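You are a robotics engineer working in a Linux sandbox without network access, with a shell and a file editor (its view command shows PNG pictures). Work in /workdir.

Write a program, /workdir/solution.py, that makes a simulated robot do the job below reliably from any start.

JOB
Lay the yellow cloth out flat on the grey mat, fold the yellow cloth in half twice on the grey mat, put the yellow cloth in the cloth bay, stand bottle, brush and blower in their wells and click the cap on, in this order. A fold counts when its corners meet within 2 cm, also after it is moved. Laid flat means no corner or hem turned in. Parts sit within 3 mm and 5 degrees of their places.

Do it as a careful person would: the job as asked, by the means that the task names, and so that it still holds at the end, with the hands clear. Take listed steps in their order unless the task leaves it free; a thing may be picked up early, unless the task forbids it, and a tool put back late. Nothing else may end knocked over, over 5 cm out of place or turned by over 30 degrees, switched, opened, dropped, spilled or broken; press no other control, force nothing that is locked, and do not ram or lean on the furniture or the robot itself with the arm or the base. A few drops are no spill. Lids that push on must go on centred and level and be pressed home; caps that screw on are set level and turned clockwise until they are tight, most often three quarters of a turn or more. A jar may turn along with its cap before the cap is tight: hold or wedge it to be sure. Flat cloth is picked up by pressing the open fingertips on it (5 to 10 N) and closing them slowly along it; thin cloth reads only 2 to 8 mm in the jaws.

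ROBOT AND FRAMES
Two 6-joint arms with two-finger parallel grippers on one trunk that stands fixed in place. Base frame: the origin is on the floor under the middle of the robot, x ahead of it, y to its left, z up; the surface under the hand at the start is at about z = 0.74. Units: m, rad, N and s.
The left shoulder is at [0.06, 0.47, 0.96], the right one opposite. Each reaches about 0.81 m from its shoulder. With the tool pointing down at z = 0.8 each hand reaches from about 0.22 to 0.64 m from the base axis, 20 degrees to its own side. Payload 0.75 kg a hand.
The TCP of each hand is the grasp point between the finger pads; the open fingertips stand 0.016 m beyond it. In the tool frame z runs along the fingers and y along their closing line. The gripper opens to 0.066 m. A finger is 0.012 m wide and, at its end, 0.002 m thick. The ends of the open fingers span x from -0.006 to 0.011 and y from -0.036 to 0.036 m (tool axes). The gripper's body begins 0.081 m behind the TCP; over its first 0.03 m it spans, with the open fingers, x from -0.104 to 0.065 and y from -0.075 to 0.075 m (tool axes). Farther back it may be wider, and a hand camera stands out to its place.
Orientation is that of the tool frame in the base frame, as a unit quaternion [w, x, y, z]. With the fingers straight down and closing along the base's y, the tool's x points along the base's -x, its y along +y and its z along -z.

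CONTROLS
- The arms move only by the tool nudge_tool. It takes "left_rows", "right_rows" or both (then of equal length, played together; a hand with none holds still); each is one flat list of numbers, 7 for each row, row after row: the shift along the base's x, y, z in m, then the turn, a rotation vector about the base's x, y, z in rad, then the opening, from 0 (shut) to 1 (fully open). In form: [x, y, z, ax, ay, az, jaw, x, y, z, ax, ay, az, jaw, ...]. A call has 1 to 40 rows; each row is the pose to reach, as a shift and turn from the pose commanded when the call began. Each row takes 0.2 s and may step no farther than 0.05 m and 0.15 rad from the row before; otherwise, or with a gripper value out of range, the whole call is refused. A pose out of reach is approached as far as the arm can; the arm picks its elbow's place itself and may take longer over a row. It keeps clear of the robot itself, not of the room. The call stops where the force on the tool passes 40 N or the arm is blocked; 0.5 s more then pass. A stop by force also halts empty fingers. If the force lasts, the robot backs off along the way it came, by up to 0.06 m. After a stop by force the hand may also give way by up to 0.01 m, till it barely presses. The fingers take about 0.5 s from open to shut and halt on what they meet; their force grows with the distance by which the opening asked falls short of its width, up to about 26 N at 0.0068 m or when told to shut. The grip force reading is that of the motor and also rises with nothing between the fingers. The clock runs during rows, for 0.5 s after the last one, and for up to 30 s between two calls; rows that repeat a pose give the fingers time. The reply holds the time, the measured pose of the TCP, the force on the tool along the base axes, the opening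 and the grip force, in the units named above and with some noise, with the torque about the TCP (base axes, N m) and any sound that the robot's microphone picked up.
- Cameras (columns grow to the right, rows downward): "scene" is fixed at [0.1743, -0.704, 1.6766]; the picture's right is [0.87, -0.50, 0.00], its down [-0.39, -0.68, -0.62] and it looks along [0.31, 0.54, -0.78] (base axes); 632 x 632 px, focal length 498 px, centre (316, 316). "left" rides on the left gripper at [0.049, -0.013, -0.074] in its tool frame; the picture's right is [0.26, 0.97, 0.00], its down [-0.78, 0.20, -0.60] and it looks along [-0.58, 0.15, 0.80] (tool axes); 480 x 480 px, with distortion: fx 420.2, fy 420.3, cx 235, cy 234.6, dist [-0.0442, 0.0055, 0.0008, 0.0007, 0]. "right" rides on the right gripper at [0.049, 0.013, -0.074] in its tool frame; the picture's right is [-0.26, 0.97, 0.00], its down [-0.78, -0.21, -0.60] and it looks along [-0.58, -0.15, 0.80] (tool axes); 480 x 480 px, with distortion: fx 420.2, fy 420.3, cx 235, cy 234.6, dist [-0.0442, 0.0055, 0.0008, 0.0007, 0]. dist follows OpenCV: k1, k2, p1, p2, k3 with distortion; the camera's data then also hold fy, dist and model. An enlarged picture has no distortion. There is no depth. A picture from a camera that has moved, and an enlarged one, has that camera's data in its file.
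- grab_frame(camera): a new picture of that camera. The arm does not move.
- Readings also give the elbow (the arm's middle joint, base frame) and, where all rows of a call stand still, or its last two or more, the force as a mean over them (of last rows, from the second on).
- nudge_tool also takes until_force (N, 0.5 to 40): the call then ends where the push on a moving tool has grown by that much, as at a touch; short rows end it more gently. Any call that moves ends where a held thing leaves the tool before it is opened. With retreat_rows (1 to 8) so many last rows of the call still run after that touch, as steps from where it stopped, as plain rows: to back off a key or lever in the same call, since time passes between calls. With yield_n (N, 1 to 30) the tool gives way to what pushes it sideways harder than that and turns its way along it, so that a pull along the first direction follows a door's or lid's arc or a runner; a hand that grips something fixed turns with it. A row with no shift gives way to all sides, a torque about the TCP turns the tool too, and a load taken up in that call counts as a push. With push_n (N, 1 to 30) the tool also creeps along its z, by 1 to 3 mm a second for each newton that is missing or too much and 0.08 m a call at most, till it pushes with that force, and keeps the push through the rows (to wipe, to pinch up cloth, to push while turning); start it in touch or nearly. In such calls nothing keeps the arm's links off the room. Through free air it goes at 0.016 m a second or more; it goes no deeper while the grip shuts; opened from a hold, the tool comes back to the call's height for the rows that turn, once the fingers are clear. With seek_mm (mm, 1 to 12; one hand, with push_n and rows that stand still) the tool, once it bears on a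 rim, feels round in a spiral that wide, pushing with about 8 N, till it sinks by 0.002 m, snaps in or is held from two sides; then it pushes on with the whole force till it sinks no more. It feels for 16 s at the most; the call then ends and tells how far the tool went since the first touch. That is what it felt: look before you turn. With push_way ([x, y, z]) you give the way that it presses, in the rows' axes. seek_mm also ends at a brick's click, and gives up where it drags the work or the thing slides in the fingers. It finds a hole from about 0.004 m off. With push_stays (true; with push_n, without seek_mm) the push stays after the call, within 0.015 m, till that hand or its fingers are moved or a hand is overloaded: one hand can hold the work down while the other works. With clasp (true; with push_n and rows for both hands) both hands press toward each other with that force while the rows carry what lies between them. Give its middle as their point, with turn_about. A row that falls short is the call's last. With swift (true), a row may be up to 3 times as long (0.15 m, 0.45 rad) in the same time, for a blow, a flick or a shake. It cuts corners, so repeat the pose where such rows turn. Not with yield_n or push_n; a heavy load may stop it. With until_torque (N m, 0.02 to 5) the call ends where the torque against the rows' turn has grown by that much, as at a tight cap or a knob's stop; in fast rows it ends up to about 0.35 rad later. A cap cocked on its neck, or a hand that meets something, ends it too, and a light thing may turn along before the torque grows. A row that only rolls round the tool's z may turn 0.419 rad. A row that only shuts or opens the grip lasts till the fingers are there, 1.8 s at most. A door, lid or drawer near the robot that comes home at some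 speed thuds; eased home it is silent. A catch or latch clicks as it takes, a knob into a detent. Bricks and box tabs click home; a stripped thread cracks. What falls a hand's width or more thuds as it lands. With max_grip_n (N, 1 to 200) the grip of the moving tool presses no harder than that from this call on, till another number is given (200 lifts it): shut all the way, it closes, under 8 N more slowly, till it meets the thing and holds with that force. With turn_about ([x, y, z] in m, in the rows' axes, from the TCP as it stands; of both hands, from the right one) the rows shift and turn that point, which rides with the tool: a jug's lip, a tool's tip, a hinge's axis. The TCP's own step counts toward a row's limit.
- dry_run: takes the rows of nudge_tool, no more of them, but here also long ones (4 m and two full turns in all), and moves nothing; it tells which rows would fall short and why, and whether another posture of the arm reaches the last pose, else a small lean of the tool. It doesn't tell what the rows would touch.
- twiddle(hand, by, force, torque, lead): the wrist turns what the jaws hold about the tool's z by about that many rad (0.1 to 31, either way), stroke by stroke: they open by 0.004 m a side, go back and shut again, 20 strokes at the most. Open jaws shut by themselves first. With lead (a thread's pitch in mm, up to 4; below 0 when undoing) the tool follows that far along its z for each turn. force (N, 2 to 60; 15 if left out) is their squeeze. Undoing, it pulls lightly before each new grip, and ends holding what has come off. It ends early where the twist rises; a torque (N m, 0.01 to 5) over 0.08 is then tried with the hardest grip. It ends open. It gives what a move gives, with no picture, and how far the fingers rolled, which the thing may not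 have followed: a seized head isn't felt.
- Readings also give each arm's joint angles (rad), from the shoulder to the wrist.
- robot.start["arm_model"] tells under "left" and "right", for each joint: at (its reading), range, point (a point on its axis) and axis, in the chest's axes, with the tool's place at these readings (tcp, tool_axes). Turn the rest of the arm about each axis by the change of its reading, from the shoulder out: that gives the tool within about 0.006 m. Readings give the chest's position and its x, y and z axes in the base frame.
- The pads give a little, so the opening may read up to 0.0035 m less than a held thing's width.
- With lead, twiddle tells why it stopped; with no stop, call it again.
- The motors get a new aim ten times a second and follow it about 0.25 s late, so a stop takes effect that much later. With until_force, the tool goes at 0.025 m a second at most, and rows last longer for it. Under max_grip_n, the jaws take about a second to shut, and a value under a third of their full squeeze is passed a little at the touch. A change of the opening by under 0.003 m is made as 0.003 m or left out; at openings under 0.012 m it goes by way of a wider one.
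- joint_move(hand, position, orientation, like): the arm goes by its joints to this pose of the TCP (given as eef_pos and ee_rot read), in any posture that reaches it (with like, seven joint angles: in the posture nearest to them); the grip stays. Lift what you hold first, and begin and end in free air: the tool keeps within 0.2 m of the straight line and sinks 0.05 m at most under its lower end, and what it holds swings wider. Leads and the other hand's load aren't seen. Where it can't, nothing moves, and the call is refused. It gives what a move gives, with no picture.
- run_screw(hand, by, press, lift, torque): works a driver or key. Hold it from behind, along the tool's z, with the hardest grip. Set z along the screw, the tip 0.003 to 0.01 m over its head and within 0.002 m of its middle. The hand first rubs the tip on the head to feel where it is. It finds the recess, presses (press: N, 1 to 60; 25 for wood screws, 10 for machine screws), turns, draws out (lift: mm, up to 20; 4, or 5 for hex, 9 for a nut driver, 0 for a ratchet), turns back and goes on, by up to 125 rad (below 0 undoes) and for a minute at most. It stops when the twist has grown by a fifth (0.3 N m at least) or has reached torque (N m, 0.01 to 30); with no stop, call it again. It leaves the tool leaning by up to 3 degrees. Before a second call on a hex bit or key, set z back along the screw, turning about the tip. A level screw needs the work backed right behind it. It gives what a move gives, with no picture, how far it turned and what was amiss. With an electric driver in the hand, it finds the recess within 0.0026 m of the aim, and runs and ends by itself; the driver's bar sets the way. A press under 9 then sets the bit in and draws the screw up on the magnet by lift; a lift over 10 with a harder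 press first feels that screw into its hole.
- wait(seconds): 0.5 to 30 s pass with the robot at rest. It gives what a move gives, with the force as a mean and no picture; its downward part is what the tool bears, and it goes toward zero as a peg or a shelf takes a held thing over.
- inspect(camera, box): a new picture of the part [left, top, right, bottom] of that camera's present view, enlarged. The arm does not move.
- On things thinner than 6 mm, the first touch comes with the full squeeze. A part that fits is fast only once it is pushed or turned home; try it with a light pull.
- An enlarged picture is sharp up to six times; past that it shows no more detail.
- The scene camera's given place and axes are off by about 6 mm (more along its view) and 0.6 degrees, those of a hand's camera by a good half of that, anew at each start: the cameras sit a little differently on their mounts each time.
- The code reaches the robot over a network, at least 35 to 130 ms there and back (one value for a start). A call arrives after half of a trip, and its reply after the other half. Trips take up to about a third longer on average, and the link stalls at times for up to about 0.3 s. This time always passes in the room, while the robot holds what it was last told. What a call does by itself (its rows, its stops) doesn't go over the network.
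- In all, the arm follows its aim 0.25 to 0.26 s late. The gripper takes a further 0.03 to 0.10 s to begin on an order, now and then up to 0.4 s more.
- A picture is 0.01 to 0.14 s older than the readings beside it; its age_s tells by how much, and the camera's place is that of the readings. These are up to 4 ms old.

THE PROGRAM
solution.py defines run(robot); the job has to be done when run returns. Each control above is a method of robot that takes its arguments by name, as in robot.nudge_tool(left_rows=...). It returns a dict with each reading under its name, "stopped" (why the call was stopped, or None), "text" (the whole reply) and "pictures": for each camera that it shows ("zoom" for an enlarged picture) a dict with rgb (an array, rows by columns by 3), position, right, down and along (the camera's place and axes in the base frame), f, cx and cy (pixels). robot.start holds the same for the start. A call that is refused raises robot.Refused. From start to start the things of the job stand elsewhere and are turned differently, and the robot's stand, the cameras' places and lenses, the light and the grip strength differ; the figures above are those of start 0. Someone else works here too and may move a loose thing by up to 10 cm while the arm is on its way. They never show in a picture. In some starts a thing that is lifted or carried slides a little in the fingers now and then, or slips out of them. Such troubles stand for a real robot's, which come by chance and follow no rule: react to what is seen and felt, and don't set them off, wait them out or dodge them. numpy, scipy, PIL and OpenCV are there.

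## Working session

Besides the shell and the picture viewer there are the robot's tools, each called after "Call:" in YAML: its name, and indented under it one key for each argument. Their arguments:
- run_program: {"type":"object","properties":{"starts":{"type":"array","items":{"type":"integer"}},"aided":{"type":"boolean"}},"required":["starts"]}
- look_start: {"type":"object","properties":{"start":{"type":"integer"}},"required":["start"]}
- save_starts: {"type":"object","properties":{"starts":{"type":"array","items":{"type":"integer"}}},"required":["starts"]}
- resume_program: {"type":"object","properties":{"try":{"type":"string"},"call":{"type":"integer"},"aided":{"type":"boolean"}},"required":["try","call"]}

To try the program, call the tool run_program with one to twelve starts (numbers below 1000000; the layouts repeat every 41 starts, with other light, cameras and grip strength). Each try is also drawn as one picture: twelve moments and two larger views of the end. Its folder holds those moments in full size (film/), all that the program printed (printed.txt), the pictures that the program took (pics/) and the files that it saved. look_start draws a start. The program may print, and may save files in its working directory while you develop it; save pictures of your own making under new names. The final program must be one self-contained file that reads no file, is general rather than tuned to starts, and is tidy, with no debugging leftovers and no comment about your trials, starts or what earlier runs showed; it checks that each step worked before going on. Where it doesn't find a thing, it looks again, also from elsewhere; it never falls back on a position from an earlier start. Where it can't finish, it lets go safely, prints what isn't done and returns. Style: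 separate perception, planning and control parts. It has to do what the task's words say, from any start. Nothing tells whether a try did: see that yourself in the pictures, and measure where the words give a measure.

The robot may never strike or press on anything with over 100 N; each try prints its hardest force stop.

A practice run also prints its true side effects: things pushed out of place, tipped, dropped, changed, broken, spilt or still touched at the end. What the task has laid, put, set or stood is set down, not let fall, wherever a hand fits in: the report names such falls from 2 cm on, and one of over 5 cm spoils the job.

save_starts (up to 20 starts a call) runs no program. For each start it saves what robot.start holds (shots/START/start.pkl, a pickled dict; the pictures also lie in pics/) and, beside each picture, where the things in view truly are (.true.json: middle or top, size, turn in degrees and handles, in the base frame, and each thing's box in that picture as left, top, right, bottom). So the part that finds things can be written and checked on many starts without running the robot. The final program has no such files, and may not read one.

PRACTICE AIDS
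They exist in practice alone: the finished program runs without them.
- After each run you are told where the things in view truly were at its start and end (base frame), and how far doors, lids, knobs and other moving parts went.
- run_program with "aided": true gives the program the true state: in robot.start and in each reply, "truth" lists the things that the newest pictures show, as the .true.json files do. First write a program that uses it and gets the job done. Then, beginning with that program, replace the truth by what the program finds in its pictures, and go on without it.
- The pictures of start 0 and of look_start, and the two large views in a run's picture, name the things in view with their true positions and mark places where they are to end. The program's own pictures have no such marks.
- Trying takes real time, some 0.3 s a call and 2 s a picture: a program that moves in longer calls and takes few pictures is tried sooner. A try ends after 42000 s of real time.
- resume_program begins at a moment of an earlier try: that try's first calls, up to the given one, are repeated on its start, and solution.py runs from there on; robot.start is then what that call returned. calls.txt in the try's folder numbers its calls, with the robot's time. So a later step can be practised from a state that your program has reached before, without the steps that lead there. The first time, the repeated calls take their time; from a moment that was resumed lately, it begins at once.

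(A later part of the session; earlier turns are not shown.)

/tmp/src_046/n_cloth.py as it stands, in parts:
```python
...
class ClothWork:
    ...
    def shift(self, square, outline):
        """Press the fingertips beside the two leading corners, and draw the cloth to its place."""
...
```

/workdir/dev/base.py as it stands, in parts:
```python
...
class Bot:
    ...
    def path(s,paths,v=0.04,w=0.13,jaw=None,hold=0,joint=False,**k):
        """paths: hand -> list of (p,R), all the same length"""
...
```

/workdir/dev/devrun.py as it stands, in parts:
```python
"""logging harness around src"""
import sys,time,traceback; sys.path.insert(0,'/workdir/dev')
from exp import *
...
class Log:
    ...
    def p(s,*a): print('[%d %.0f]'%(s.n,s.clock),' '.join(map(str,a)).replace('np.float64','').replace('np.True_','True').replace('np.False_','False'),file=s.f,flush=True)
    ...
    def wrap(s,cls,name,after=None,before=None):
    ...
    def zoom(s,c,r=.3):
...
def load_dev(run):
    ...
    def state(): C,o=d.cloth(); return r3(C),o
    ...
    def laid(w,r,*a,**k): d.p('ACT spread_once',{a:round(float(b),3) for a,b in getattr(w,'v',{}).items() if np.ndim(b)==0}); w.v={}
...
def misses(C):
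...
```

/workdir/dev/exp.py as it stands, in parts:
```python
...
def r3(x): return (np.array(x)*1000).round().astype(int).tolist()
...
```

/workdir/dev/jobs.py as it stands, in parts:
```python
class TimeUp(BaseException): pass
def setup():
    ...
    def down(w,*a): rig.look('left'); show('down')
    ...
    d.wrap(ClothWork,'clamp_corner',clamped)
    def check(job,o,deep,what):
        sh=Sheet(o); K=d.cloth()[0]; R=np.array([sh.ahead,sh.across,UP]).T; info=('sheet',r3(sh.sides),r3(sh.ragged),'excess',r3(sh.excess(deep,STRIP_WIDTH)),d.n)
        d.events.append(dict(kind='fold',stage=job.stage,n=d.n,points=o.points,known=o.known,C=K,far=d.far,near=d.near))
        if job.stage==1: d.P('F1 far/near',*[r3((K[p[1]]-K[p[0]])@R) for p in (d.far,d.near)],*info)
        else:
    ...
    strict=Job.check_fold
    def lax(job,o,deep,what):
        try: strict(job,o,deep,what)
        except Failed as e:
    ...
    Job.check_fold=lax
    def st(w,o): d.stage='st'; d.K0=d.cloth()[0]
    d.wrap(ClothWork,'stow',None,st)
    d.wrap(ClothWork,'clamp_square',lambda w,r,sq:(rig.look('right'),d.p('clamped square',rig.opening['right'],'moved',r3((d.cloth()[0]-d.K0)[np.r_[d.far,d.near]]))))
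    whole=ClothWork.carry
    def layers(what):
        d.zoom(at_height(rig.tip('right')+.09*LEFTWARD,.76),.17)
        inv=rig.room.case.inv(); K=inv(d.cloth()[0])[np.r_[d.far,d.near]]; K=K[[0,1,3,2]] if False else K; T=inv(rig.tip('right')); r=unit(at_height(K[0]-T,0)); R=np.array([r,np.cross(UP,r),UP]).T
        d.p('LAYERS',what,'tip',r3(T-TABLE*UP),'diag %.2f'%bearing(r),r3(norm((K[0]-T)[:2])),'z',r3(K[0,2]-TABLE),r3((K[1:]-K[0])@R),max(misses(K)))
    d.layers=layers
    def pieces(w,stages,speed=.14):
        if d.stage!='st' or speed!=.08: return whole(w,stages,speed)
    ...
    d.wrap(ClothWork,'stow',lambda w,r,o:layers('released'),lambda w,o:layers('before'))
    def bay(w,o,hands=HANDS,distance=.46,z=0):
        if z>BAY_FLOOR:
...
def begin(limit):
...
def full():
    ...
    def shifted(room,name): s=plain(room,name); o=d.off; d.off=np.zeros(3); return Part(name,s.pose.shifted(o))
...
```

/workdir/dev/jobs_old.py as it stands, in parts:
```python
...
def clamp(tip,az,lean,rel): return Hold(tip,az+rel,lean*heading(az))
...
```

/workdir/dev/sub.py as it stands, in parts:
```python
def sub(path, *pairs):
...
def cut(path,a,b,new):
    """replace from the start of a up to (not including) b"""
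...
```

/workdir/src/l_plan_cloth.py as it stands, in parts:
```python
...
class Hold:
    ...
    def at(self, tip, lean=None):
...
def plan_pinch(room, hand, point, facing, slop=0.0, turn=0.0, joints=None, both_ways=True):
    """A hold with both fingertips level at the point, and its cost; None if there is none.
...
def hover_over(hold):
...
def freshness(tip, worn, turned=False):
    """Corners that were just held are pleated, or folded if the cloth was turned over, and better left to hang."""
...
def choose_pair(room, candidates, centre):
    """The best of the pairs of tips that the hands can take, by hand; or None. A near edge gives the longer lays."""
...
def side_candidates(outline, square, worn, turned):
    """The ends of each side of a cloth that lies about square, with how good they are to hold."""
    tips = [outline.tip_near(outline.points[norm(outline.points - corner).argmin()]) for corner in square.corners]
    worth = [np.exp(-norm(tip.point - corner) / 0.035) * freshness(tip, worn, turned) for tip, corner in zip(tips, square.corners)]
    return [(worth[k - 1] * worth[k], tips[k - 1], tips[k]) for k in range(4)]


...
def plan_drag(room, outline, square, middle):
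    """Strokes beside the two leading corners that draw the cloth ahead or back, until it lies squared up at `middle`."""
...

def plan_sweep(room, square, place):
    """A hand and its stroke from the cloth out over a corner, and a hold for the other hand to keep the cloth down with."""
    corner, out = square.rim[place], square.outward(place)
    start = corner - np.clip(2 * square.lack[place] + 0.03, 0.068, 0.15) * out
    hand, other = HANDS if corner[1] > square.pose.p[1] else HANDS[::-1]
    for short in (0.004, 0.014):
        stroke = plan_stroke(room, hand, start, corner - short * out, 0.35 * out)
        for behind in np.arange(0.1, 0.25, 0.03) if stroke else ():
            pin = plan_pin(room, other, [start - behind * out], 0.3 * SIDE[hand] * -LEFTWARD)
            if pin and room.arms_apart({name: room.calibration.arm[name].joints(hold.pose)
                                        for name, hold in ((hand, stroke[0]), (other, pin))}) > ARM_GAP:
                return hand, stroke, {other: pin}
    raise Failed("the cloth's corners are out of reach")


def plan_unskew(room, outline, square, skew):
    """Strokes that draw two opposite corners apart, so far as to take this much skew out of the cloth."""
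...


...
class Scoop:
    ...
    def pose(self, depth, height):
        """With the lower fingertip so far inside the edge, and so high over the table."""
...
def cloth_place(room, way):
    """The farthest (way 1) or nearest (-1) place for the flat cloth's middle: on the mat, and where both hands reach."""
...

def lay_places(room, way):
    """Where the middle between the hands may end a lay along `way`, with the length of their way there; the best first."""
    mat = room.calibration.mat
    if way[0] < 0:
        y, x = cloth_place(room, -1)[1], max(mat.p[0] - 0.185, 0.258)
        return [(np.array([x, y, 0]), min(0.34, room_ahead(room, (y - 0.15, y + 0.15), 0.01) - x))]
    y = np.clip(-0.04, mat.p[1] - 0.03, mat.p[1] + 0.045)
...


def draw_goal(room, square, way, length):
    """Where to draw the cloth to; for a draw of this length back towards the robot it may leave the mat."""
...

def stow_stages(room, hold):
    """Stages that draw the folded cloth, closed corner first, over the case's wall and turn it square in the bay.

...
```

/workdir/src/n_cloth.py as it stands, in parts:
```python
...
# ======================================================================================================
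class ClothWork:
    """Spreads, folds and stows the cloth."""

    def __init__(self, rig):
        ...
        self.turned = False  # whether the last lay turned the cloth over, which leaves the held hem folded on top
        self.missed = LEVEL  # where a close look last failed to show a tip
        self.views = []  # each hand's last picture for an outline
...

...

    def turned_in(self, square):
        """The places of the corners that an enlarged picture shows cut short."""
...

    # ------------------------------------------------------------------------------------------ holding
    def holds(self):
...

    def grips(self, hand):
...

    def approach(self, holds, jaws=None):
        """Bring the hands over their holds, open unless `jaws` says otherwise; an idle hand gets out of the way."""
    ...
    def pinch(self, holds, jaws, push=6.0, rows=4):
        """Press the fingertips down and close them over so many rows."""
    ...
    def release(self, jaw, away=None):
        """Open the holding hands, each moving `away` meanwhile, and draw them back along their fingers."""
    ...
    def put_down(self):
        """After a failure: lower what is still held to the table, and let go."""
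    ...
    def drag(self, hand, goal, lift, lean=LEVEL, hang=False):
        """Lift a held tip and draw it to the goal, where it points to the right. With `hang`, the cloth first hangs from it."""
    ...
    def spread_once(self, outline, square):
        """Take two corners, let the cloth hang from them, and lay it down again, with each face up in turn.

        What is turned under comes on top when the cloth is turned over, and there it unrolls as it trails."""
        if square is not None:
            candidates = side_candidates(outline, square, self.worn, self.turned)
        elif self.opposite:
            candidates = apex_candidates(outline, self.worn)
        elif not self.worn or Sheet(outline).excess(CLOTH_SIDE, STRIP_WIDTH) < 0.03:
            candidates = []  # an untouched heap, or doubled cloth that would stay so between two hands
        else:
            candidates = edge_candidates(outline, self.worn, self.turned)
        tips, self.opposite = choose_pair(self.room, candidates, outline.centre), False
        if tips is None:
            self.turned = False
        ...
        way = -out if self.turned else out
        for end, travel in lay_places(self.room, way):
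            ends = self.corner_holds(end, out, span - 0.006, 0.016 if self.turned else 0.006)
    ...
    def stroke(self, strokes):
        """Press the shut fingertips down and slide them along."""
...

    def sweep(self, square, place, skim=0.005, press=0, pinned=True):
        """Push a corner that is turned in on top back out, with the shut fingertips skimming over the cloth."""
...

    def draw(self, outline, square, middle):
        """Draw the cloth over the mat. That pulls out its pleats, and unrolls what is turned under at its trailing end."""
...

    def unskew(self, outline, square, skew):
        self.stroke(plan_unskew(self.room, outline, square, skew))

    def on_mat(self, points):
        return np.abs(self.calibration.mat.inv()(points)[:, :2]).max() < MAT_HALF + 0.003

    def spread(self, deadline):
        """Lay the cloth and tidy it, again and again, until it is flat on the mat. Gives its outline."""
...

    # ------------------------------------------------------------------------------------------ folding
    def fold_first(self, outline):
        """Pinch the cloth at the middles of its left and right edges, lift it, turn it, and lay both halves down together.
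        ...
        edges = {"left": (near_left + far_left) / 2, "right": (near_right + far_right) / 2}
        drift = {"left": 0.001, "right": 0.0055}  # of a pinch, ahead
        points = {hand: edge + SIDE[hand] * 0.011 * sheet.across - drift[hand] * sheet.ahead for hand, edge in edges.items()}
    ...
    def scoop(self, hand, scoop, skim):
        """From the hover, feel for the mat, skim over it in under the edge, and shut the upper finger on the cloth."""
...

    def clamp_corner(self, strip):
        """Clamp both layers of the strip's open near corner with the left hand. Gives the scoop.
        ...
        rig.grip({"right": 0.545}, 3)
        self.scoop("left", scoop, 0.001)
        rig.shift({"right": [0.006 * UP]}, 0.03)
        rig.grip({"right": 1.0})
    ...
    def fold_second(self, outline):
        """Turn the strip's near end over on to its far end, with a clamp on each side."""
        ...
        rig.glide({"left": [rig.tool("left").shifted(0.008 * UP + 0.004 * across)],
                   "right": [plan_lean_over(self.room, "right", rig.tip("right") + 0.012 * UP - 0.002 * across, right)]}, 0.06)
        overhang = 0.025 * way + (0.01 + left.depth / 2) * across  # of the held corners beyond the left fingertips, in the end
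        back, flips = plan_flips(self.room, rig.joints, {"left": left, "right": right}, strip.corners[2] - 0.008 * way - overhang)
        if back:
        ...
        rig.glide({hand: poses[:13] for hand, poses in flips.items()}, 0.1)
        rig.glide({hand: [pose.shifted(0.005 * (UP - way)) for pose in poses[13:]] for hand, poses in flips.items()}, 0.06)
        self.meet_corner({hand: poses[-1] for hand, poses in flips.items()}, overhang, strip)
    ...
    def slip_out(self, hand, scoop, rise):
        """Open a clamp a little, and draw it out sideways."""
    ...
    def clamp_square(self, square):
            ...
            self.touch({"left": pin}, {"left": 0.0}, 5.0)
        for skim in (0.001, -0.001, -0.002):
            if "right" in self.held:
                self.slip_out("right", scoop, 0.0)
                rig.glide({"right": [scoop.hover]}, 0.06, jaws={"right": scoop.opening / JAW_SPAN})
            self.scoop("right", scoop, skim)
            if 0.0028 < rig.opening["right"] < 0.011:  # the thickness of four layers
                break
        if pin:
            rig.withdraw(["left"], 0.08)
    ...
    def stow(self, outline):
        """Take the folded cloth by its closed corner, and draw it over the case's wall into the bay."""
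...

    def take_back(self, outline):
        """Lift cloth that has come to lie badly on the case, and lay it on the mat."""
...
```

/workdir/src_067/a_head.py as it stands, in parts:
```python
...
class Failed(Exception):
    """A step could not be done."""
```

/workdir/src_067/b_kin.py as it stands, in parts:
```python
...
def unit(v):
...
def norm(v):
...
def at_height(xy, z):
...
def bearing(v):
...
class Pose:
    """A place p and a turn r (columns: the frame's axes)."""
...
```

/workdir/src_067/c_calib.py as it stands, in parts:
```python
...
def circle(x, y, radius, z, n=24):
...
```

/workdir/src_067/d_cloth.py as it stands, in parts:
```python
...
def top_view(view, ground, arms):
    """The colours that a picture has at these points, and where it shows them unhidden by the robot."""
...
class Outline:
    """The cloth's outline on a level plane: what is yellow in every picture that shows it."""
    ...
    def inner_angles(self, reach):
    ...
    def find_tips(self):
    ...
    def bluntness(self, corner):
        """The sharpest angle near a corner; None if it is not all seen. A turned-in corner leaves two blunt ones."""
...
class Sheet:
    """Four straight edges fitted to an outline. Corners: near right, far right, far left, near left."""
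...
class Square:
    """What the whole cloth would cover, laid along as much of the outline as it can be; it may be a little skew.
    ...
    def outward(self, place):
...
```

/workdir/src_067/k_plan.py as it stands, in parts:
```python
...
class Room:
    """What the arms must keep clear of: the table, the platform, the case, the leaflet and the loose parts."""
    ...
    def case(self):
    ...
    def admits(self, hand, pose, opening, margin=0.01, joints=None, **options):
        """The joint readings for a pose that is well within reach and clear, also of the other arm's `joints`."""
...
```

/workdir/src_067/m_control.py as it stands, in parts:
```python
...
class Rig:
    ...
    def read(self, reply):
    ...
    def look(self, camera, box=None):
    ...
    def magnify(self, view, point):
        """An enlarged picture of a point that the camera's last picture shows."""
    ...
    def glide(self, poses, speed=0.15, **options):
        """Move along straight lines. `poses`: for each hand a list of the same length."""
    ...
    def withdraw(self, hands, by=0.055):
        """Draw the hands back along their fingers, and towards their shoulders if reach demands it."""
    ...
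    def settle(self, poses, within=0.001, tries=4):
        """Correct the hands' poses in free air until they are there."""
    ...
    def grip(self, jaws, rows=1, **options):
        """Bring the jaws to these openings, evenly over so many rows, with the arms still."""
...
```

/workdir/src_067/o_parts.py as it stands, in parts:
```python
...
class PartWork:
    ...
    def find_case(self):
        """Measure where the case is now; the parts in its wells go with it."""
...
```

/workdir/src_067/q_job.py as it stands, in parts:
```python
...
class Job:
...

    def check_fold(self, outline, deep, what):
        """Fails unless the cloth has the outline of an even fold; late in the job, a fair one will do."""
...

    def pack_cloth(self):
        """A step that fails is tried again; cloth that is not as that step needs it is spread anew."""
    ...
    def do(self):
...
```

```bash
cd /workdir; cat > /tmp/e1.py <<'EOF'
import sys; sys.path.insert(0,'/workdir/dev')
from sub import *
P='src/l_plan_cloth.py'; N='src/n_cloth.py'; Q='src/q_job.py'
cut(P,'def plan_sweep(','def plan_unskew(','''def plan_sweep(room, square, place):
    """A hand and its holds, open along the diagonal, from behind a corner that is turned in to its tip; or None."""
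    corner, out = square.rim[place], square.outward(place)
    length = np.clip(2 * square.lack[place] + 0.016, 0.052, 0.1)
    for hand, inset in product(HANDS if corner[1] > square.pose.p[1] else HANDS[::-1], (0.03, 0.036)):
        plan = plan_pinch(room, hand, corner - inset * out, bearing(out) + np.pi / 2, 0.3)
        if plan:
            first = plan[0].at(plan[0].tip - length * out)
            if all(room.admits(hand, pose, 0.035, 0.008) is not None for pose in (first.pose, hover_over(first))):
                return hand, first, plan[0]
    return None


''')
sub(P,('''    worth = [np.exp(-norm(tip.point - corner) / 0.035) * freshness(tip, worn, turned) for tip, corner in zip(tips, square.corners)]
''','''    worth = [np.exp(-norm(tip.point - corner) / 0.03 - min(lack, 0.025) / 0.03) * freshness(tip, worn, turned)
             for tip, corner, lack in zip(tips, square.corners, square.lack[::16])]
'''),
('''def lay_places(room, way):
    """Where the middle between the hands may end a lay along `way`, with the length of their way there; the best first."""
    mat = room.calibration.mat
    if way[0] < 0:
        y, x = cloth_place(room, -1)[1], max(mat.p[0] - 0.185, 0.258)
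''','''def near_place(room):
    """The place for the flat cloth's middle at which the hands reach all of its corners."""
    return np.array([max(room.calibration.mat.p[0] - 0.062, 0.392), -0.005, TABLE])


def lay_places(room, way, last):
    """Where the middle between the hands may end a lay along `way`, with the length of their way there; the best first.

    Only a lay that may be the `last` needs to end on the mat."""
    mat = room.calibration.mat
    if way[0] < 0:
        y, x = cloth_place(room, -1)[1] if last else -0.02, max(mat.p[0] - 0.185, 0.258)
'''),
('''def stow_stages(''','''def plan_shake(room, sheet, corner):
    """A hold for the right hand on top of folded cloth, as near to one of its corners as it can come."""
    inward = unit(sheet.centre - sheet.corners[corner])
    for inset in np.arange(0.035, 0.16, 0.01):
        point = sheet.corners[corner] + inset * inward
        in_bay = np.abs(room.case.inv()(point)[:2]).max() < BAY_HALF
        plan = plan_pinch(room, "right", at_height(point, (BAY_FLOOR if in_bay else TABLE) + 0.002), bearing(inward), 1.6)
        if plan:
            return plan[0]
    raise Failed("the cloth is out of reach")


def stow_stages('''))

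sub(N,('''class ClothWork:
''','''class Tidying:
    """What has been tried on the cloth since it was last laid."""

    def __init__(self):
        self.draws, self.unskews, self.swept, self.drawn_near = 0, 0, set(), False
        self.way, self.trailed = 1, {}  # of the last draw: its way, and what the faulty corners at its trailing end lacked
        self.laid_skew = None


class ClothWork:
'''),
('''        self.missed = LEVEL''','''        self.tried = Tidying()
        self.trust_corners = False  # whether the cloth has already been laid anew for a corner that looked blunt
        self.missed = LEVEL'''))
cut(N,'    def turned_in(','    # ------------------------------------------------------------------------------------------ holding','''    def blunt_corners(self, square):
        """The places of the corners that enlarged pictures show cut short."""
        rig, places, self.angles = self.rig, [], []
        views = self.views + [rig.look("scene")]
        for place in (0, 16, 32, 48):
            corner, angles = square.rim[place], {}
            if square.lack[place] > 0.02 or place in self.tried.swept and square.lack[place] < 0.0065:
                continue
            for view in views:
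                if top_view(view, circle(*corner[:2], 0.012, TABLE, 6), self.calibration.arm)[1].all():
                    angle = Outline([rig.magnify(view, corner)], self.calibration, detail=corner).bluntness(corner)
                    self.angles.append((place, view.camera, angle))
                    angles.update({} if angle is None else {view.camera: angle})
            if angles and (min(angles.values()) > 2.16 or angles.get("scene", 0) > 2.27):
                places.append(place)
        return places

''')
sub(N,('''        if square is not None:
            candidates = side_candidates(outline, square, self.worn, self.turned)
''','''        if square is not None:
            candidates = side_candidates(outline, square, self.worn, self.turned)
            if square.support > 0.5 and not self.tried.drawn_near and norm(square.pose.p - near_place(self.room)) > 0.02:
                good = [pair for pair in candidates if pair[0] > 0.35 * max(other[0] for other in candidates)]
                if choose_pair(self.room, good, outline.centre) is None:
                    self.tried.drawn_near = True
                    return self.draw(outline, square, near_place(self.room))
'''),
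('''        tips, self.opposite = choose_pair(self.room, candidates, outline.centre), False
''','''        tips, self.opposite, self.tried = choose_pair(self.room, candidates, outline.centre), False, Tidying()
'''),
('lay_places(self.room, way):','lay_places(self.room, way, not self.turned):'))
cut(N,'    def sweep(','    def draw(','''    def sweep(self, hand, first, last):
        """Push a corner that is turned in on top back out with a skimming finger, and bend its crease the other way."""
        rig, jaws = self.rig, {hand: 0.032 / JAW_SPAN}
        self.approach({hand: first}, jaws)
        rig.glide({hand: [first.pose.shifted(0.011 * UP)]}, 0.08)
        rig.settle({hand: first.pose.shifted(0.011 * UP)}, 0.002, 2)
        rig.glide({hand: [last.pose.shifted(0.011 * UP)]}, 0.05)
        rig.glide({hand: [last.pose]}, 0.04)
        rig.grip(jaws, 3, push_n=6.0, push_way=[0, 0, -1])
        rig.grip({hand: 0.025 / JAW_SPAN}, 3)
        rig.shift({hand: [0.03 * UP, 0.02 * UP]}, 0.08)
        rig.withdraw([hand], 0.025)

    def sweep_corners(self, square, places):
        """Sweep those of these corners that are in reach and have not been swept. Gives whether there were any."""
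        plans = {place: plan_sweep(self.room, square, place) for place in places if place not in self.tried.swept}
        for place, plan in plans.items():
            if plan:
                self.tried.swept.add(place)
                self.sweep(*plan)
        return any(plans.values())

''')
cut(N,'    def spread(self','    # ------------------------------------------------------------------------------------------ folding','''    def draw_over(self, outline, square, faults):
        """Draw the cloth so that its worst fault trails, or else the way that there is room for."""
        tried = self.tried
        worst = square.rim[max(faults, key=lambda place: square.lack[place])] if faults and tried.draws else LEVEL
        goals = {way: draw_goal(self.room, square, way, 0.01 + 2 * square.lack.max()) for way in (1, -1)}
        way = 1 if worst[0] < square.pose.p[0] else -1
        tried.way = way if way * (goals[way] - square.pose.p)[0] > 0.012 else -way
        tried.draws += 1
        self.draw(outline, square, goals[tried.way])
        tried.trailed = {place: square.lack[place] for place in ((0, 48) if tried.way > 0 else (16, 32)) if place in faults}

    def tidy(self, outline, square):
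        """The next step with cloth that lies about square. Gives whether it needs none."""
        tried, lack = self.tried, square.lack
        faults = square.faults(0.008 + 0.0007 * tried.draws)
        if self.turned:  # the corners that are to be held next must be open
            ears = [place for place in faults if place % 16 == 0 and 0.012 < lack[place] < 0.035 and square.support > 0.55
                    and all(norm(square.rim[place] - point) > 0.09 for point in self.worn)]
            self.sweep_corners(square, ears) or self.spread_once(outline, square)
            return False
        hopeless = tried.drawn_near or square.support < 0.42 or max(lack[8], lack[40]) > 0.025
        if not hopeless and tried.draws and self.sweep_corners(square, [place for place in faults if place % 16 == 0 and lack[place] < 0.04]):
            return False
        blunt = [] if hopeless or self.trust_corners or faults and not tried.draws else self.blunt_corners(square)
        stuck = any(lack[place] > max(0.0125, 0.8 * before) for place, before in tried.trailed.items())
        if hopeless or stuck or blunt and tried.draws >= 2 or faults and lack.max() > (0.07, 0.05, 0.035, 0.02, 0)[min(tried.draws, 4)]:
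            self.trust_corners |= bool(blunt) and not faults
            self.spread_once(outline, square)
            return False
        tried.laid_skew = square.skew if tried.laid_skew is None else tried.laid_skew
        skew = square.skew + np.clip(0.8 * tried.laid_skew, -0.0175, 0.0175)  # some of the skew comes back in folding
        if faults or blunt or (not tried.draws and lack.max() > 0.006) or (tried.draws < 6 and not self.on_mat(outline.points)):
            self.draw_over(outline, square, faults + blunt)
        elif abs(skew) > 0.016 and tried.unskews < 2:
            tried.unskews += 1
            self.stroke(plan_unskew(self.room, outline, square, skew + 0.019 * np.sign(skew)))
        else:
            return True
        return False

    def spread(self, deadline):
        """Lay the cloth and tidy it, again and again, until it is flat on the mat. Gives its outline."""
        self.tried, self.trust_corners = Tidying(), False
        while self.rig.clock < deadline:
            outline = self.outline()
            trusted = -unit(np.mean(self.worn, 0) - outline.centre) if self.worn and not self.tried.draws else self.tried.way * AHEAD
            square = Square(outline, trusted) if outline.area > 0.62 * CLOTH_SIDE ** 2 else None
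            try:
                if square is None or square.support < 0.3:
                    self.spread_once(outline, None)
                elif self.tidy(outline, square):
                    return outline
            except Failed as trouble:
                print("spreading:", trouble)
                self.put_down()
        raise Failed("the cloth does not lie flat")

''')
sub(N,('''    def unskew(self, outline, square, skew):
        self.stroke(plan_unskew(self.room, outline, square, skew))

''',''),
('"left": 0.001, "right": 0.0055}','"left": -0.002, "right": 0.0055}'),
('''    def clamp_corner(self, strip):''','''    def clamp(self, hand, scoop, thinnest, thickest):
        """Scoop, each time skimming lower, until the jaws read a thickness between these."""
        rig = self.rig
        for skim in (0.001, -0.001, -0.002):
            if hand in self.held:
                self.slip_out(hand, scoop, 0.0)
                rig.glide({hand: [scoop.hover]}, 0.06, jaws={hand: scoop.opening / JAW_SPAN})
            self.scoop(hand, scoop, skim)
            if thinnest < rig.opening[hand] < thickest:
                break

    def clamp_corner(self, strip):'''),
('''        self.scoop("left", scoop, 0.001)
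''','''        self.clamp("left", scoop, 0.0018, 0.0055)
'''),
('0.012 * UP - 0.002 * across, right)','0.012 * UP - 0.008 * across, right)'),
('overhang = 0.025 * way + (0.01 + left.depth / 2) * across','overhang = 0.019 * way + (0.0155 + left.depth / 2) * across'),
('strip.corners[2] - 0.008 * way - overhang)','strip.corners[2] - 0.003 * way - 0.002 * across - overhang)'),
('pose.shifted(0.005 * (UP - way))','pose.shifted(0.005 * UP)'),
('''        for skim in (0.001, -0.001, -0.002):
            if "right" in self.held:
                self.slip_out("right", scoop, 0.0)
                rig.glide({"right": [scoop.hover]}, 0.06, jaws={"right": scoop.opening / JAW_SPAN})
            self.scoop("right", scoop, skim)
            if 0.0028 < rig.opening["right"] < 0.011:  # the thickness of four layers
                break
''','''        self.clamp("right", scoop, 0.0028, 0.011)
'''))
cut(N,'    def take_back(',None,'''    def shake_out(self, outline, corner, jaw=0.6):
        """Lift badly folded cloth by its top layer near an open corner, so that it falls open, and lay it down."""
        hold = plan_shake(self.room, Sheet(outline), corner)
        self.approach({"right": hold})
        self.pinch({"right": hold}, {"right": jaw})
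        if not self.grips("right"):
            raise Failed("a pinch came up empty")
        place = cloth_place(self.room, -1)
        self.drag("right", at_height(place - 0.06 * LEFTWARD, TABLE + 0.012), 0.0, hang=True)
        self.worn, self.opposite, self.turned = [self.rig.tip("right")], False, False
        self.release(0.6)
        self.middle = place + 0.05 * LEFTWARD
''')
cut(Q,'    def check_fold(','    def pack_cloth(','''    def check_fold(self, outline, deep, allowed, what):
        """Whether the cloth has the outline of an even fold; late in the job, a fair one will do."""
        excess = Sheet(outline).excess(deep, STRIP_WIDTH)
        if excess > allowed and self.rig.clock > self.REFOLD_TIME and excess < 0.06:
            self.doubts.append(f"{what} may be uneven")
            return True
        return excess <= allowed

    def start_anew(self, outline, open_corner, why):
        self.cloth.shake_out(outline, open_corner)
        self.stage = 0
        raise Failed(why)

    def advance_cloth(self):
        """The cloth's next step. Gives whether it is seen folded in the bay."""
        cloth, room = self.cloth, self.rig.room
        if self.stage == 0:
            self.doubts = []
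            cloth.fold_first(cloth.spread(self.CLOTH_TIME))
        elif self.stage == 1:
            outline = cloth.outline(distance=0.38)
            if not self.check_fold(outline, CLOTH_SIDE - 0.003, 0.028, "the first fold"):
                self.start_anew(outline, 3, "the first fold is uneven")
            cloth.fold_second(outline)
        elif self.stage == 2:
            self.parts.find_case()
            outline = cloth.outline(distance=0.3)
            if not self.check_fold(outline, STRIP_WIDTH + 0.002, 0.022, "the second fold"):
                self.start_anew(outline, 2, "the second fold is uneven")
            cloth.stow(outline)
        else:
            self.parts.find_case()
            outline = cloth.outline(["right"], 0.3, BAY_FLOOR + 0.004)
            inside = np.abs(room.case.inv()(outline.points[outline.known])[:, :2]).max() < BAY_HALF + 0.006
            if not (inside and self.check_fold(outline, STRIP_WIDTH + 0.002, 0.02, "the cloth in the bay")):
                self.start_anew(outline, 2, "it does not lie well in the bay")
            return True
        self.stage += 1
        return False

''')
EOF
python /tmp/e1.py; sed -n 1,40p dev/lib.py; grep -n "unskew\|turned_in\|take_back" dev/jobs.py dev/devrun.py
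```

```text
import os,glob,pickle,sys,json
os.environ.setdefault('OMP_NUM_THREADS','1'); os.environ.setdefault('OPENBLAS_NUM_THREADS','1')
for _f in sorted(glob.glob('/workdir/src/*.py')): exec(compile(open(_f).read(),_f,'exec'))
np.set_printoptions(precision=4,suppress=True,linewidth=170)
from montage import montage
def rd_joints(r):
    return {h:np.array(r[h+'_joint angles'])[[0,1,3,4,5,6]]*[SIDE[h],1,1,SIDE[h],1,SIDE[h]] for h in HANDS}
def mkview(cam,pic,r): return View(cam,pic,rd_joints(r),{h:r[h+'_opening'] for h in HANDS})
def shot(i):
    s=pickle.load(open(f'/workdir/shots/{i}/start.pkl','rb')); T={}
    for c in ['scene','left','right']:
        for x in json.load(open(f'/workdir/shots/{i}/pics/000_{c}.true.json'))['things']: T[x['name']]=x
    return {c:mkview(c,s['pictures'][c],s) for c in s['pictures']},T
SHOTS=list(range(46))+[82,83,1000,2001]
def load_log(run):
    L=pickle.load(open(f'/workdir/runs/{run}/log.pkl','rb'))
    for e in L:
        v=View.__new__(View); v.__dict__.update(e['view']); v.pose=Pose(*v.pose); v.read=Pose(*v.read); e['v']=v
    return L
def load_cal(seed):
    rough,err,cov,bay,pic,_=pickle.load(open(f'/workdir/dev/cal_{seed}.pkl','rb')); cal=Calibration(rough[:3],rough[3:]); cal.adopt(err); cal.covariance=cov; cal.bay=bay; return cal
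dev/jobs.py:12:    d.wrap(ClothWork,'turned_in',ears)
dev/jobs.py:101:    o=w.outline(); q=Square(o); f=q.faults(.008); c=w.turned_in(q)
dev/devrun.py:92:    d.wrap(ClothWork,'unskew',lambda w,r,o,q,s:d.p('ACT unskew %.1f'%np.degrees(s)))
```

```bash
cd /workdir; cat > /tmp/e2.py <<'EOF'
import sys; sys.path.insert(0,'/workdir/dev')
from sub import *
N='src/n_cloth.py'; J='dev/jobs.py'
sub(N,('blunt = [] if hopeless or self.trust_corners or faults and not tried.draws else self.blunt_corners(square)',
 'blunt = [] if hopeless or self.trust_corners or square.support < 0.6 or faults and not tried.draws else self.blunt_corners(square)'))
sub('dev/devrun.py',("""    d.wrap(ClothWork,'unskew',lambda w,r,o,q,s:d.p('ACT unskew %.1f'%np.degrees(s)))
""","""    d.wrap(ClothWork,'sweep',lambda w,r,h,a,b:(d.p('ACT sweep',h,r3(b.tip[:2]),round(norm(b.lean),2)),w.rig.look(h)))
    d.wrap(ClothWork,'shake_out',lambda w,r,*a:d.p('ACT shake_out',state()))
    unskew=lib.plan_unskew
    def logged(room,o,q,s): d.p('ACT unskew %.1f'%np.degrees(s)); return unskew(room,o,q,s)
    lib.plan_unskew=logged
"""))
sub(J,("d.wrap(ClothWork,'turned_in',ears)","d.wrap(ClothWork,'blunt_corners',ears)"),("w.turned_in(q)","w.blunt_corners(q)"),
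("    def check(job,o,deep,what):\n","    def check(job,o,deep,allowed,what):\n        if job.stage==3: return\n"))
cut(J,"    def lax(job","    def st(w,o)","""    d.force=None
    def forced(job,o,deep,allowed,what):
        ok=strict(job,o,deep,allowed,what)
        if not ok: d.P('REJECTED',what)
        if job.stage==d.force or not ok:
            ok and d.P('FORCED',what); d.force=None; d.stage='shake'; return False
        return ok
    Job.check_fold=forced
    shake=ClothWork.shake_out
    ClothWork.shake_out=lambda w,o,c:shake(w,o,c,(.35,.6)[seed%2])
""")
cut(J,"    whole=ClothWork.carry","    def bay(w,o","""    def layers(what):
        d.zoom(at_height(rig.tip('right')+.09*LEFTWARD,.76),.17)
        inv=rig.room.case.inv(); K=inv(d.cloth()[0])[np.r_[d.far,d.near]]; K=K[[0,1,3,2]] if False else K; T=inv(rig.tip('right')); r=unit(at_height(K[0]-T,0)); R=np.array([r,np.cross(UP,r),UP]).T
        d.p('LAYERS',what,'tip',r3(T-TABLE*UP),'diag %.2f'%bearing(r),r3(norm((K[0]-T)[:2])),'z',r3(K[0,2]-TABLE),r3((K[1:]-K[0])@R),max(misses(K)))
    d.wrap(ClothWork,'stow',lambda w,r,o:layers('released'))
""")
EOF
python /tmp/e2.py; rm -f queue/*.taken; cat > queue/all.py <<'EOF'
begin(850)
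d.force={176:1,167:1,173:2,190:2,181:2,184:2}.get(seed,3)
full()
EOF
cat dev/mock.py | head -40; (timeout 250 python dev/mock.py 2 /workdir/solution.py 2>&1 | tail -12 | cut -c1-250)
```

```text
"""kinematic stand-in for the robot: python mock.py START [file]"""
import sys,os,runpy; from copy import deepcopy; sys.path.insert(0,'/workdir/dev')
from lib import *
class Mock:
    class Refused(Exception): pass
    def __init__(s,seed):
        s.start=pickle.load(open(f'/workdir/shots/{seed}/start.pkl','rb')); V,s.T=shot(seed)
        s.start['truth']=list(s.T.values()); s.r={k:v for k,v in s.start.items() if k!='pictures'}
        s.q=rd_joints(s.start); s.held={}; s.t=0; s.n=0
        for h in HANDS: s.r[h+'_opening']=.066
    def reply(s,pics=None):
        r=dict(s.r); r['clock']=s.t; r['stopped']=None; r['pictures']=pics or {}; r['truth']=deepcopy(list(s.T.values())); s.n+=1
        for h in HANDS:
            q=s.q[h]*[SIDE[h],1,1,SIDE[h],1,SIDE[h]]; r[h+'_joint angles']=list(np.insert(q,2,0))
        return r
    def nudge_tool(s,**k):
        n=0
        for h in HANDS:
            if h+'_rows' not in k: continue
            rows=np.array(k[h+'_rows']).reshape(-1,7); assert 1<=len(rows)<=40; assert n in (0,len(rows)); n=len(rows)
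            P0=forward(h,s.q[h]); last=P0
            for row in rows:
                P=Pose(P0.p+row[:3],rot_exp(row[3:6])@P0.r); g=last.gap(P); assert g[0]<=.0505 and g[1]<=.151,('row too long',g); last=P
                q=inverse(h,P,s.q[h])
                if q is not None: s.q[h]=q
                else: print('mock: out of reach',h,P.p)
            C=s.T['yellow cloth']['own_corners']; tip=forward(h,s.q[h])(TIP)
            if rows[-1,6]<.02 and h not in s.held: s.held[h]=int(norm(np.array(C)-tip).argmin())
            if rows[-1,6]>.1: s.held.pop(h,None)
            if h in s.held: C[s.held[h]]=list(tip)
            s.r[h+'_opening']=max(.066*rows[-1,6],.003)
        s.t+=n*.2+.5
        return s.reply()
    def wait(s,seconds): s.t+=seconds; return s.reply()
    def grab_frame(s,camera):
        p=dict(s.start['pictures'][camera]); 
        if camera!='scene':
            P=forward(camera,s.q[camera])@CAMERA_MOUNT[camera]; p.update(position=P.p,right=P.r[:,0],down=P.r[:,1],along=P.r[:,2],rgb=p['rgb']*0+90)
            v=View(camera,p,s.q,None)
            if getattr(s,"rig",None): v.pose=s.rig.calibration.camera_pose(v)
spreading: no second corner is in reach
spreading: no second corner is in reach
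spreading: no second corner is in reach
spreading: no second corner is in reach
spreading: no second corner is in reach
spreading: no second corner is in reach
spreading: no second corner is in reach
spreading: no second corner is in reach
spreading: no second corner is in reach
[851] TIME UP spread
real 55
sim 851 calls 546
```

```bash
cd /workdir/dev; cat t_pair.py | head -30; cat > t_tidy.py <<'EOF'
from devrun import *
import collections
src=open('t_pair.py').read(); 
def outline_of(e):
    o=Outline.__new__(Outline); o.points,o.known,o.centre,o.area=e['points'],e['known'],e['centre'],e['area']; o.found=True
    o.angles=[o.inner_angles(r) for r in (.012,.03,.07)]; o.tips=o.find_tips(); return o
cnt=collections.Counter()
for run in sorted(glob.glob('/workdir/runs/067_*')):
    D=load_dev(run.split('/')[-1]); room=Room(D['cal']); room.leaflet=Pose(*D['leaflet']); room.leaflet_half=.23
    for e in D['events']:
        if e['kind']!='outline' or e['stage']!='spread' or e['area']<.62*CLOTH_SIDE**2: continue
        o=outline_of(e); q=Square(o)
        if q.support<.5: continue
        t=time.time(); sw=''.join((p[0][0] if p else '-') for k in (0,16,32,48) for p in [plan_sweep(room,q,k)]); t=time.time()-t
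        try: plan_drag(room,o,q,near_place(room)); dr='ok'
        except Failed: dr='NO'
        print(run[-3:],e['n'],r3(q.pose.p[:2]),r3(q.lack[::16]),sw,dr,'%.1fs'%t)
EOF
python t_tidy.py 2>&1 | tail -70
```

```text
import sys; sys.path.insert(0,'/workdir/dev')
from devrun import *
def outline_of(e):
    o=Outline.__new__(Outline); o.points,o.known,o.centre,o.area=e['points'],e['known'],e['centre'],e['area']; o.angles=[o.inner_angles(r) for r in (.012,.03,.07)]; o.tips=o.find_tips(); return o
if __name__=='__main__':
  for a in sys.argv[1:]:
    run,t=a.split(':'); run=run.replace('_','_start'); D=load_dev(run); room=Room(D['cal']); room.leaflet=Pose(*D['leaflet']); room.leaflet_half=LEAFLET_HALF+.02
    ns=[(int(l[1:].split()[0]),int(l.split()[1][:-1])) for l in open(f'/workdir/runs/{run}/log.txt') if 'outline area' in l]; n=min(ns,key=lambda x:abs(x[1]-int(t)))[0]
    e=[e for e in D['events'] if e['kind']=='outline' and e['n']==n][0]; o=outline_of(e); q=Square(o)
    print(a,'lack',r3(q.lack[::16]),'at',r3(q.pose.p[:2]),'yaw %.0f'%np.degrees(bearing(q.pose.r[:,0])),'leaflet',r3(room.leaflet.p[0]))
    for (w,p1,p2),name in zip(side_candidates(o,q,[],False),('near','right','far','left')):
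        res=[]
        for tips in ({'left':p1,'right':p2},{'left':p2,'right':p1}):
            turn=edge_turn(tips)
            if abs(turn)<2:
                P=[plan_tip_pinch(room,h,t,turn) for h,t in tips.items()]
                res.append(('%.1f'%turn,[p and round(p[1],1) for p in P],None not in P and r3(room.arms_apart({h:room.calibration.arm[h].joints(p[0].pose) for h,p in zip(tips,P)}))))
        print('   ',name,'%.2f'%w,res)
125 87 [496, -85] [7, 4, 1, 4] rrll ok 0.0s
125 107 [442, -102] [6, 2, 4, 9] rrll ok 0.0s
125 131 [466, -98] [3, 2, 2, 6] rrll ok 0.0s
127 91 [547, -56] [10, 29, 53, 7] rr-l ok 0.1s
127 112 [422, -94] [8, 5, 5, 24] rrll ok 0.0s
127 135 [467, -94] [4, 2, 6, 7] rrll ok 0.0s
127 158 [465, -91] [3, 1, 2, 4] rrll ok 0.0s
135 91 [444, -100] [13, 5, 14, 22] rrll ok 0.0s
135 113 [467, -93] [10, 1, 5, 4] rrll ok 0.0s
135 138 [434, -102] [5, 2, 6, 3] rrll ok 0.0s
135 161 [470, -101] [7, 1, 2, 2] rrll ok 0.0s
135 185 [470, -98] [6, 2, 1, 1] rrll ok 0.0s
137 70 [503, -67] [9, 13, 5, 4] rr-l ok 0.1s
137 90 [433, -101] [10, 10, 4, 19] rrll ok 0.0s
137 114 [468, -92] [7, 5, 5, 4] rr-l ok 0.1s
142 116 [435, -106] [10, 6, 7, 6] rrll ok 0.0s
142 139 [468, -98] [4, 0, 4, 5] rrll ok 0.0s
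144 66 [497, -94] [53, 52, 1, 4] rrll ok 0.0s
144 90 [433, -130] [67, 45, 1, 3] rrll ok 0.0s
144 110 [467, -97] [55, 57, 13, 4] rrll ok 0.0s
144 276 [480, -73] [6, 4, 9, 24] rr-l ok 0.1s
147 68 [499, -46] [6, 7, 4, 5] r-ll ok 0.1s
147 88 [445, -67] [11, 4, 36, 13] rrll ok 0.0s
147 109 [471, -72] [2, 1, 13, 4] rrll ok 0.0s
147 134 [425, -68] [2, 1, 2, 3] rrll ok 0.0s
147 159 [480, -59] [2, 2, 2, 3] rrll ok 0.0s
147 183 [478, -56] [3, 3, 2, 2] rrll ok 0.0s
148 86 [520, -73] [7, 2, 41, 6] rr-l ok 0.1s
148 95 [520, -73] [8, 4, 46, 4] rr-l ok 0.1s
148 116 [437, -106] [6, 4, 8, 18] rrll ok 0.0s
148 140 [465, -96] [3, 1, 4, 7] rrll ok 0.0s
148 165 [463, -91] [4, 2, 4, 5] rrll ok 0.0s
148 190 [460, -86] [5, 2, 6, 5] rrll ok 0.0s
148 217 [433, -101] [2, 1, 2, 2] rrll ok 0.0s
148 240 [467, -98] [4, 2, 3, 3] rrll ok 0.0s
155 91 [489, -43] [16, 22, 23, 5] rrll ok 0.0s
155 112 [380, -72] [14, 3, 2, 20] rrll ok 0.0s
155 141 [426, -63] [8, 4, 4, 8] rrll ok 0.0s
155 168 [395, -68] [5, 4, 4, 3] rrll ok 0.0s
155 198 [450, -38] [5, 32, 22, 6] rrll ok 0.0s
155 219 [402, -66] [7, 13, 11, 10] rrll ok 0.0s
155 245 [424, -65] [5, 5, 0, 7] rrll ok 0.0s
155 271 [396, -66] [2, 5, 0, 4] rrll ok 0.0s
155 300 [455, -46] [41, 0, 7, 5] rrll ok 0.0s
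155 321 [371, -96] [52, 3, 1, 11] rrll ok 0.1s
155 336 [437, -38] [34, 2, 1, 5] rrll ok 0.0s
155 352 [387, -68] [31, 5, 1, 3] rrll ok 0.0s
157 96 [392, -75] [19, 8, 23, 10] rrll ok 0.0s
157 119 [464, -63] [12, 9, 21, 4] rrll ok 0.0s
157 143 [397, -65] [10, 12, 20, 2] rrll ok 0.0s
157 260 [473, -44] [9, 11, 8, 34] rrll ok 0.0s
157 283 [390, -61] [8, 6, 7, 30] rrll ok 0.0s
160 89 [495, -122] [8, 5, 6, 8] rr-r ok 0.2s
160 110 [391, -152] [6, 6, 3, 6] rrll ok 0.0s
160 131 [423, -147] [4, 4, 1, 3] rrlr ok 0.0s
160 154 [426, -141] [2, 3, 3, 2] rr-r ok 0.1s
162 99 [471, -140] [50, 12, 4, 37] rr-r ok 0.1s
162 122 [371, -154] [44, 4, 3, 13] rrll ok 0.1s
162 144 [429, -140] [20, 3, 2, 4] rrlr ok 0.0s
162 167 [388, -146] [19, 3, 2, 2] rrll ok 0.0s
162 202 [355, -141] [41, 6, 23, 50] rrll ok 0.1s
162 221 [450, -107] [14, 9, 26, 3] rrll ok 0.0s
162 245 [388, -148] [14, 6, 19, 2] rrll ok 0.0s
162 266 [429, -141] [16, 4, 17, 2] rrll ok 0.0s
162 291 [497, -135] [5, 38, 30, 25] rr-r ok 0.1s
```

```bash
cd /workdir/dev; cat > t_tidy2.py <<'EOF'
from devrun import *
from t_pair import outline_of
import types
for run in sorted(glob.glob('/workdir/runs/067_*'))[:12]:
    D=load_dev(run.split('/')[-1]); room=Room(D['cal']); room.leaflet=Pose(*D['leaflet']); room.leaflet_half=.23
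    rig=types.SimpleNamespace(room=room,calibration=D['cal'],clock=0); w=ClothWork(rig); out=[]
    w.sweep=lambda h,a,b:out.append('sweep'+h[0]); w.stroke=lambda S:out.append('stroke')
    class Stop(Exception): pass
    def pt(tips,turn=0): out.append('lay'); raise Stop
    w.pinch_tips=pt; w.blunt_corners=lambda q:[]
    for e in D['events']:
        if e['kind']!='outline' or e['stage']!='spread' or e['area']<.62*CLOTH_SIDE**2: continue
        o=outline_of(e); q=Square(o)
        if q.support<.3: continue
        try: w.tidy(o,q) and out.append('FLAT')
        except Stop: pass
        except Failed as x: out.append('F:'+str(x)[:20])
    print(run[-3:],out)
EOF
python t_tidy2.py 2>&1 | tail -20; python - <<'EOF'
import sys; sys.path.insert(0,'/workdir/dev')
from devrun import *
for run in sorted(glob.glob('/workdir/runs/067_*')):
    D=load_dev(run.split('/')[-1]); room=Room(D['cal']); room.leaflet=Pose(*D['leaflet']); room.leaflet_half=.23
    E=[e for e in D['events'] if e['kind']=='outline' and e['stage'] in('f1','f2','st')]
    for e in E[:3]:
        o=Outline.__new__(Outline); o.points,o.known,o.centre=e['points'],e['known'],e['centre']; s=Sheet(o); c=3 if e['stage']=='f1' else 2
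        try: h=plan_shake(room,s,c); print(run[-3:],e['stage'],r3(norm((h.tip-s.corners[c])[:2])),round(norm(h.lean),2),r3(h.tip[2]),end=' | ')
        except Failed: print(run[-3:],e['stage'],'NO',end=' | ')
    print()
EOF
```

```text
125 ['stroke', 'stroke', 'stroke']
127 ['stroke', 'sweepl', 'stroke', 'FLAT']
135 ['lay', 'stroke', 'sweepr', 'stroke', 'FLAT', 'stroke']
137 ['stroke', 'sweepr', 'sweepr', 'sweepl', 'FLAT']
142 ['stroke', 'sweepr', 'sweepl', 'stroke', 'FLAT']
144 ['stroke', 'lay', 'lay', 'lay', 'stroke']
147 ['stroke', 'sweepr', 'sweepl', 'sweepl', 'stroke', 'stroke', 'stroke', 'stroke']
148 ['stroke', 'lay', 'stroke', 'stroke', 'FLAT', 'stroke', 'stroke', 'FLAT']
155 ['stroke', 'sweepr', 'sweepl', 'stroke', 'stroke', 'sweepr', 'sweepl', 'stroke', 'FLAT', 'FLAT', 'lay', 'stroke', 'sweepr', 'stroke']
157 ['lay', 'stroke', 'sweepr', 'sweepl', 'sweepr', 'lay', 'lay', 'stroke', 'sweepl']
160 ['stroke', 'stroke', 'stroke', 'FLAT']
162 ['stroke', 'sweepl', 'sweepr', 'stroke', 'sweepl', 'stroke', 'stroke', 'lay', 'stroke', 'lay']
125 f1 35 0.0 742 | 125 f2 55 0.7 742 | 125 st 35 0.0 754 | 
127 f1 35 0.0 742 | 127 f2 35 0.6 742 | 127 st 35 0.0 754 | 
135 f1 35 0.0 742 | 135 f2 35 0.7 742 | 135 st 35 0.0 754 | 
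137 f1 35 0.0 742 | 137 f2 55 0.8 742 | 137 st 35 0.2 754 | 
142 f1 35 0.0 742 | 142 f2 45 0.8 742 | 142 st 35 0.0 754 | 

147 f1 35 0.0 742 | 147 f2 55 0.7 742 | 147 st 35 0.1 754 | 
148 f1 35 0.0 742 | 148 f2 35 0.7 742 | 148 st 35 0.0 754 | 


160 f1 35 0.0 742 | 160 f2 35 0.7 742 | 160 st 35 0.0 754 | 
```

```bash
cd /workdir; cat > /tmp/e3.py <<'EOF'
import sys; sys.path.insert(0,'/workdir/dev')
from sub import *
N='src/n_cloth.py'
sub(N,('''        if not hopeless and tried.draws and self.sweep_corners(square, [place for place in faults if place % 16 == 0 and lack[place] < 0.04]):
            return False
''','''        ears = [place for place in faults if place % 16 == 0 and lack[place] < 0.04 and (place in tried.trailed or tried.draws >= 2)]
        if not hopeless and self.sweep_corners(square, ears):
            return False
'''))
EOF
python /tmp/e3.py; cd dev; python t_tidy2.py | head -4; cd ..; rm -rf src_073; cp -r src src_073
```

```text
125 ['stroke', 'stroke', 'stroke']
127 ['stroke', 'stroke', 'stroke', 'FLAT']
135 ['lay', 'stroke', 'sweepr', 'stroke', 'FLAT', 'stroke']
137 ['stroke', 'sweepr', 'FLAT']
```

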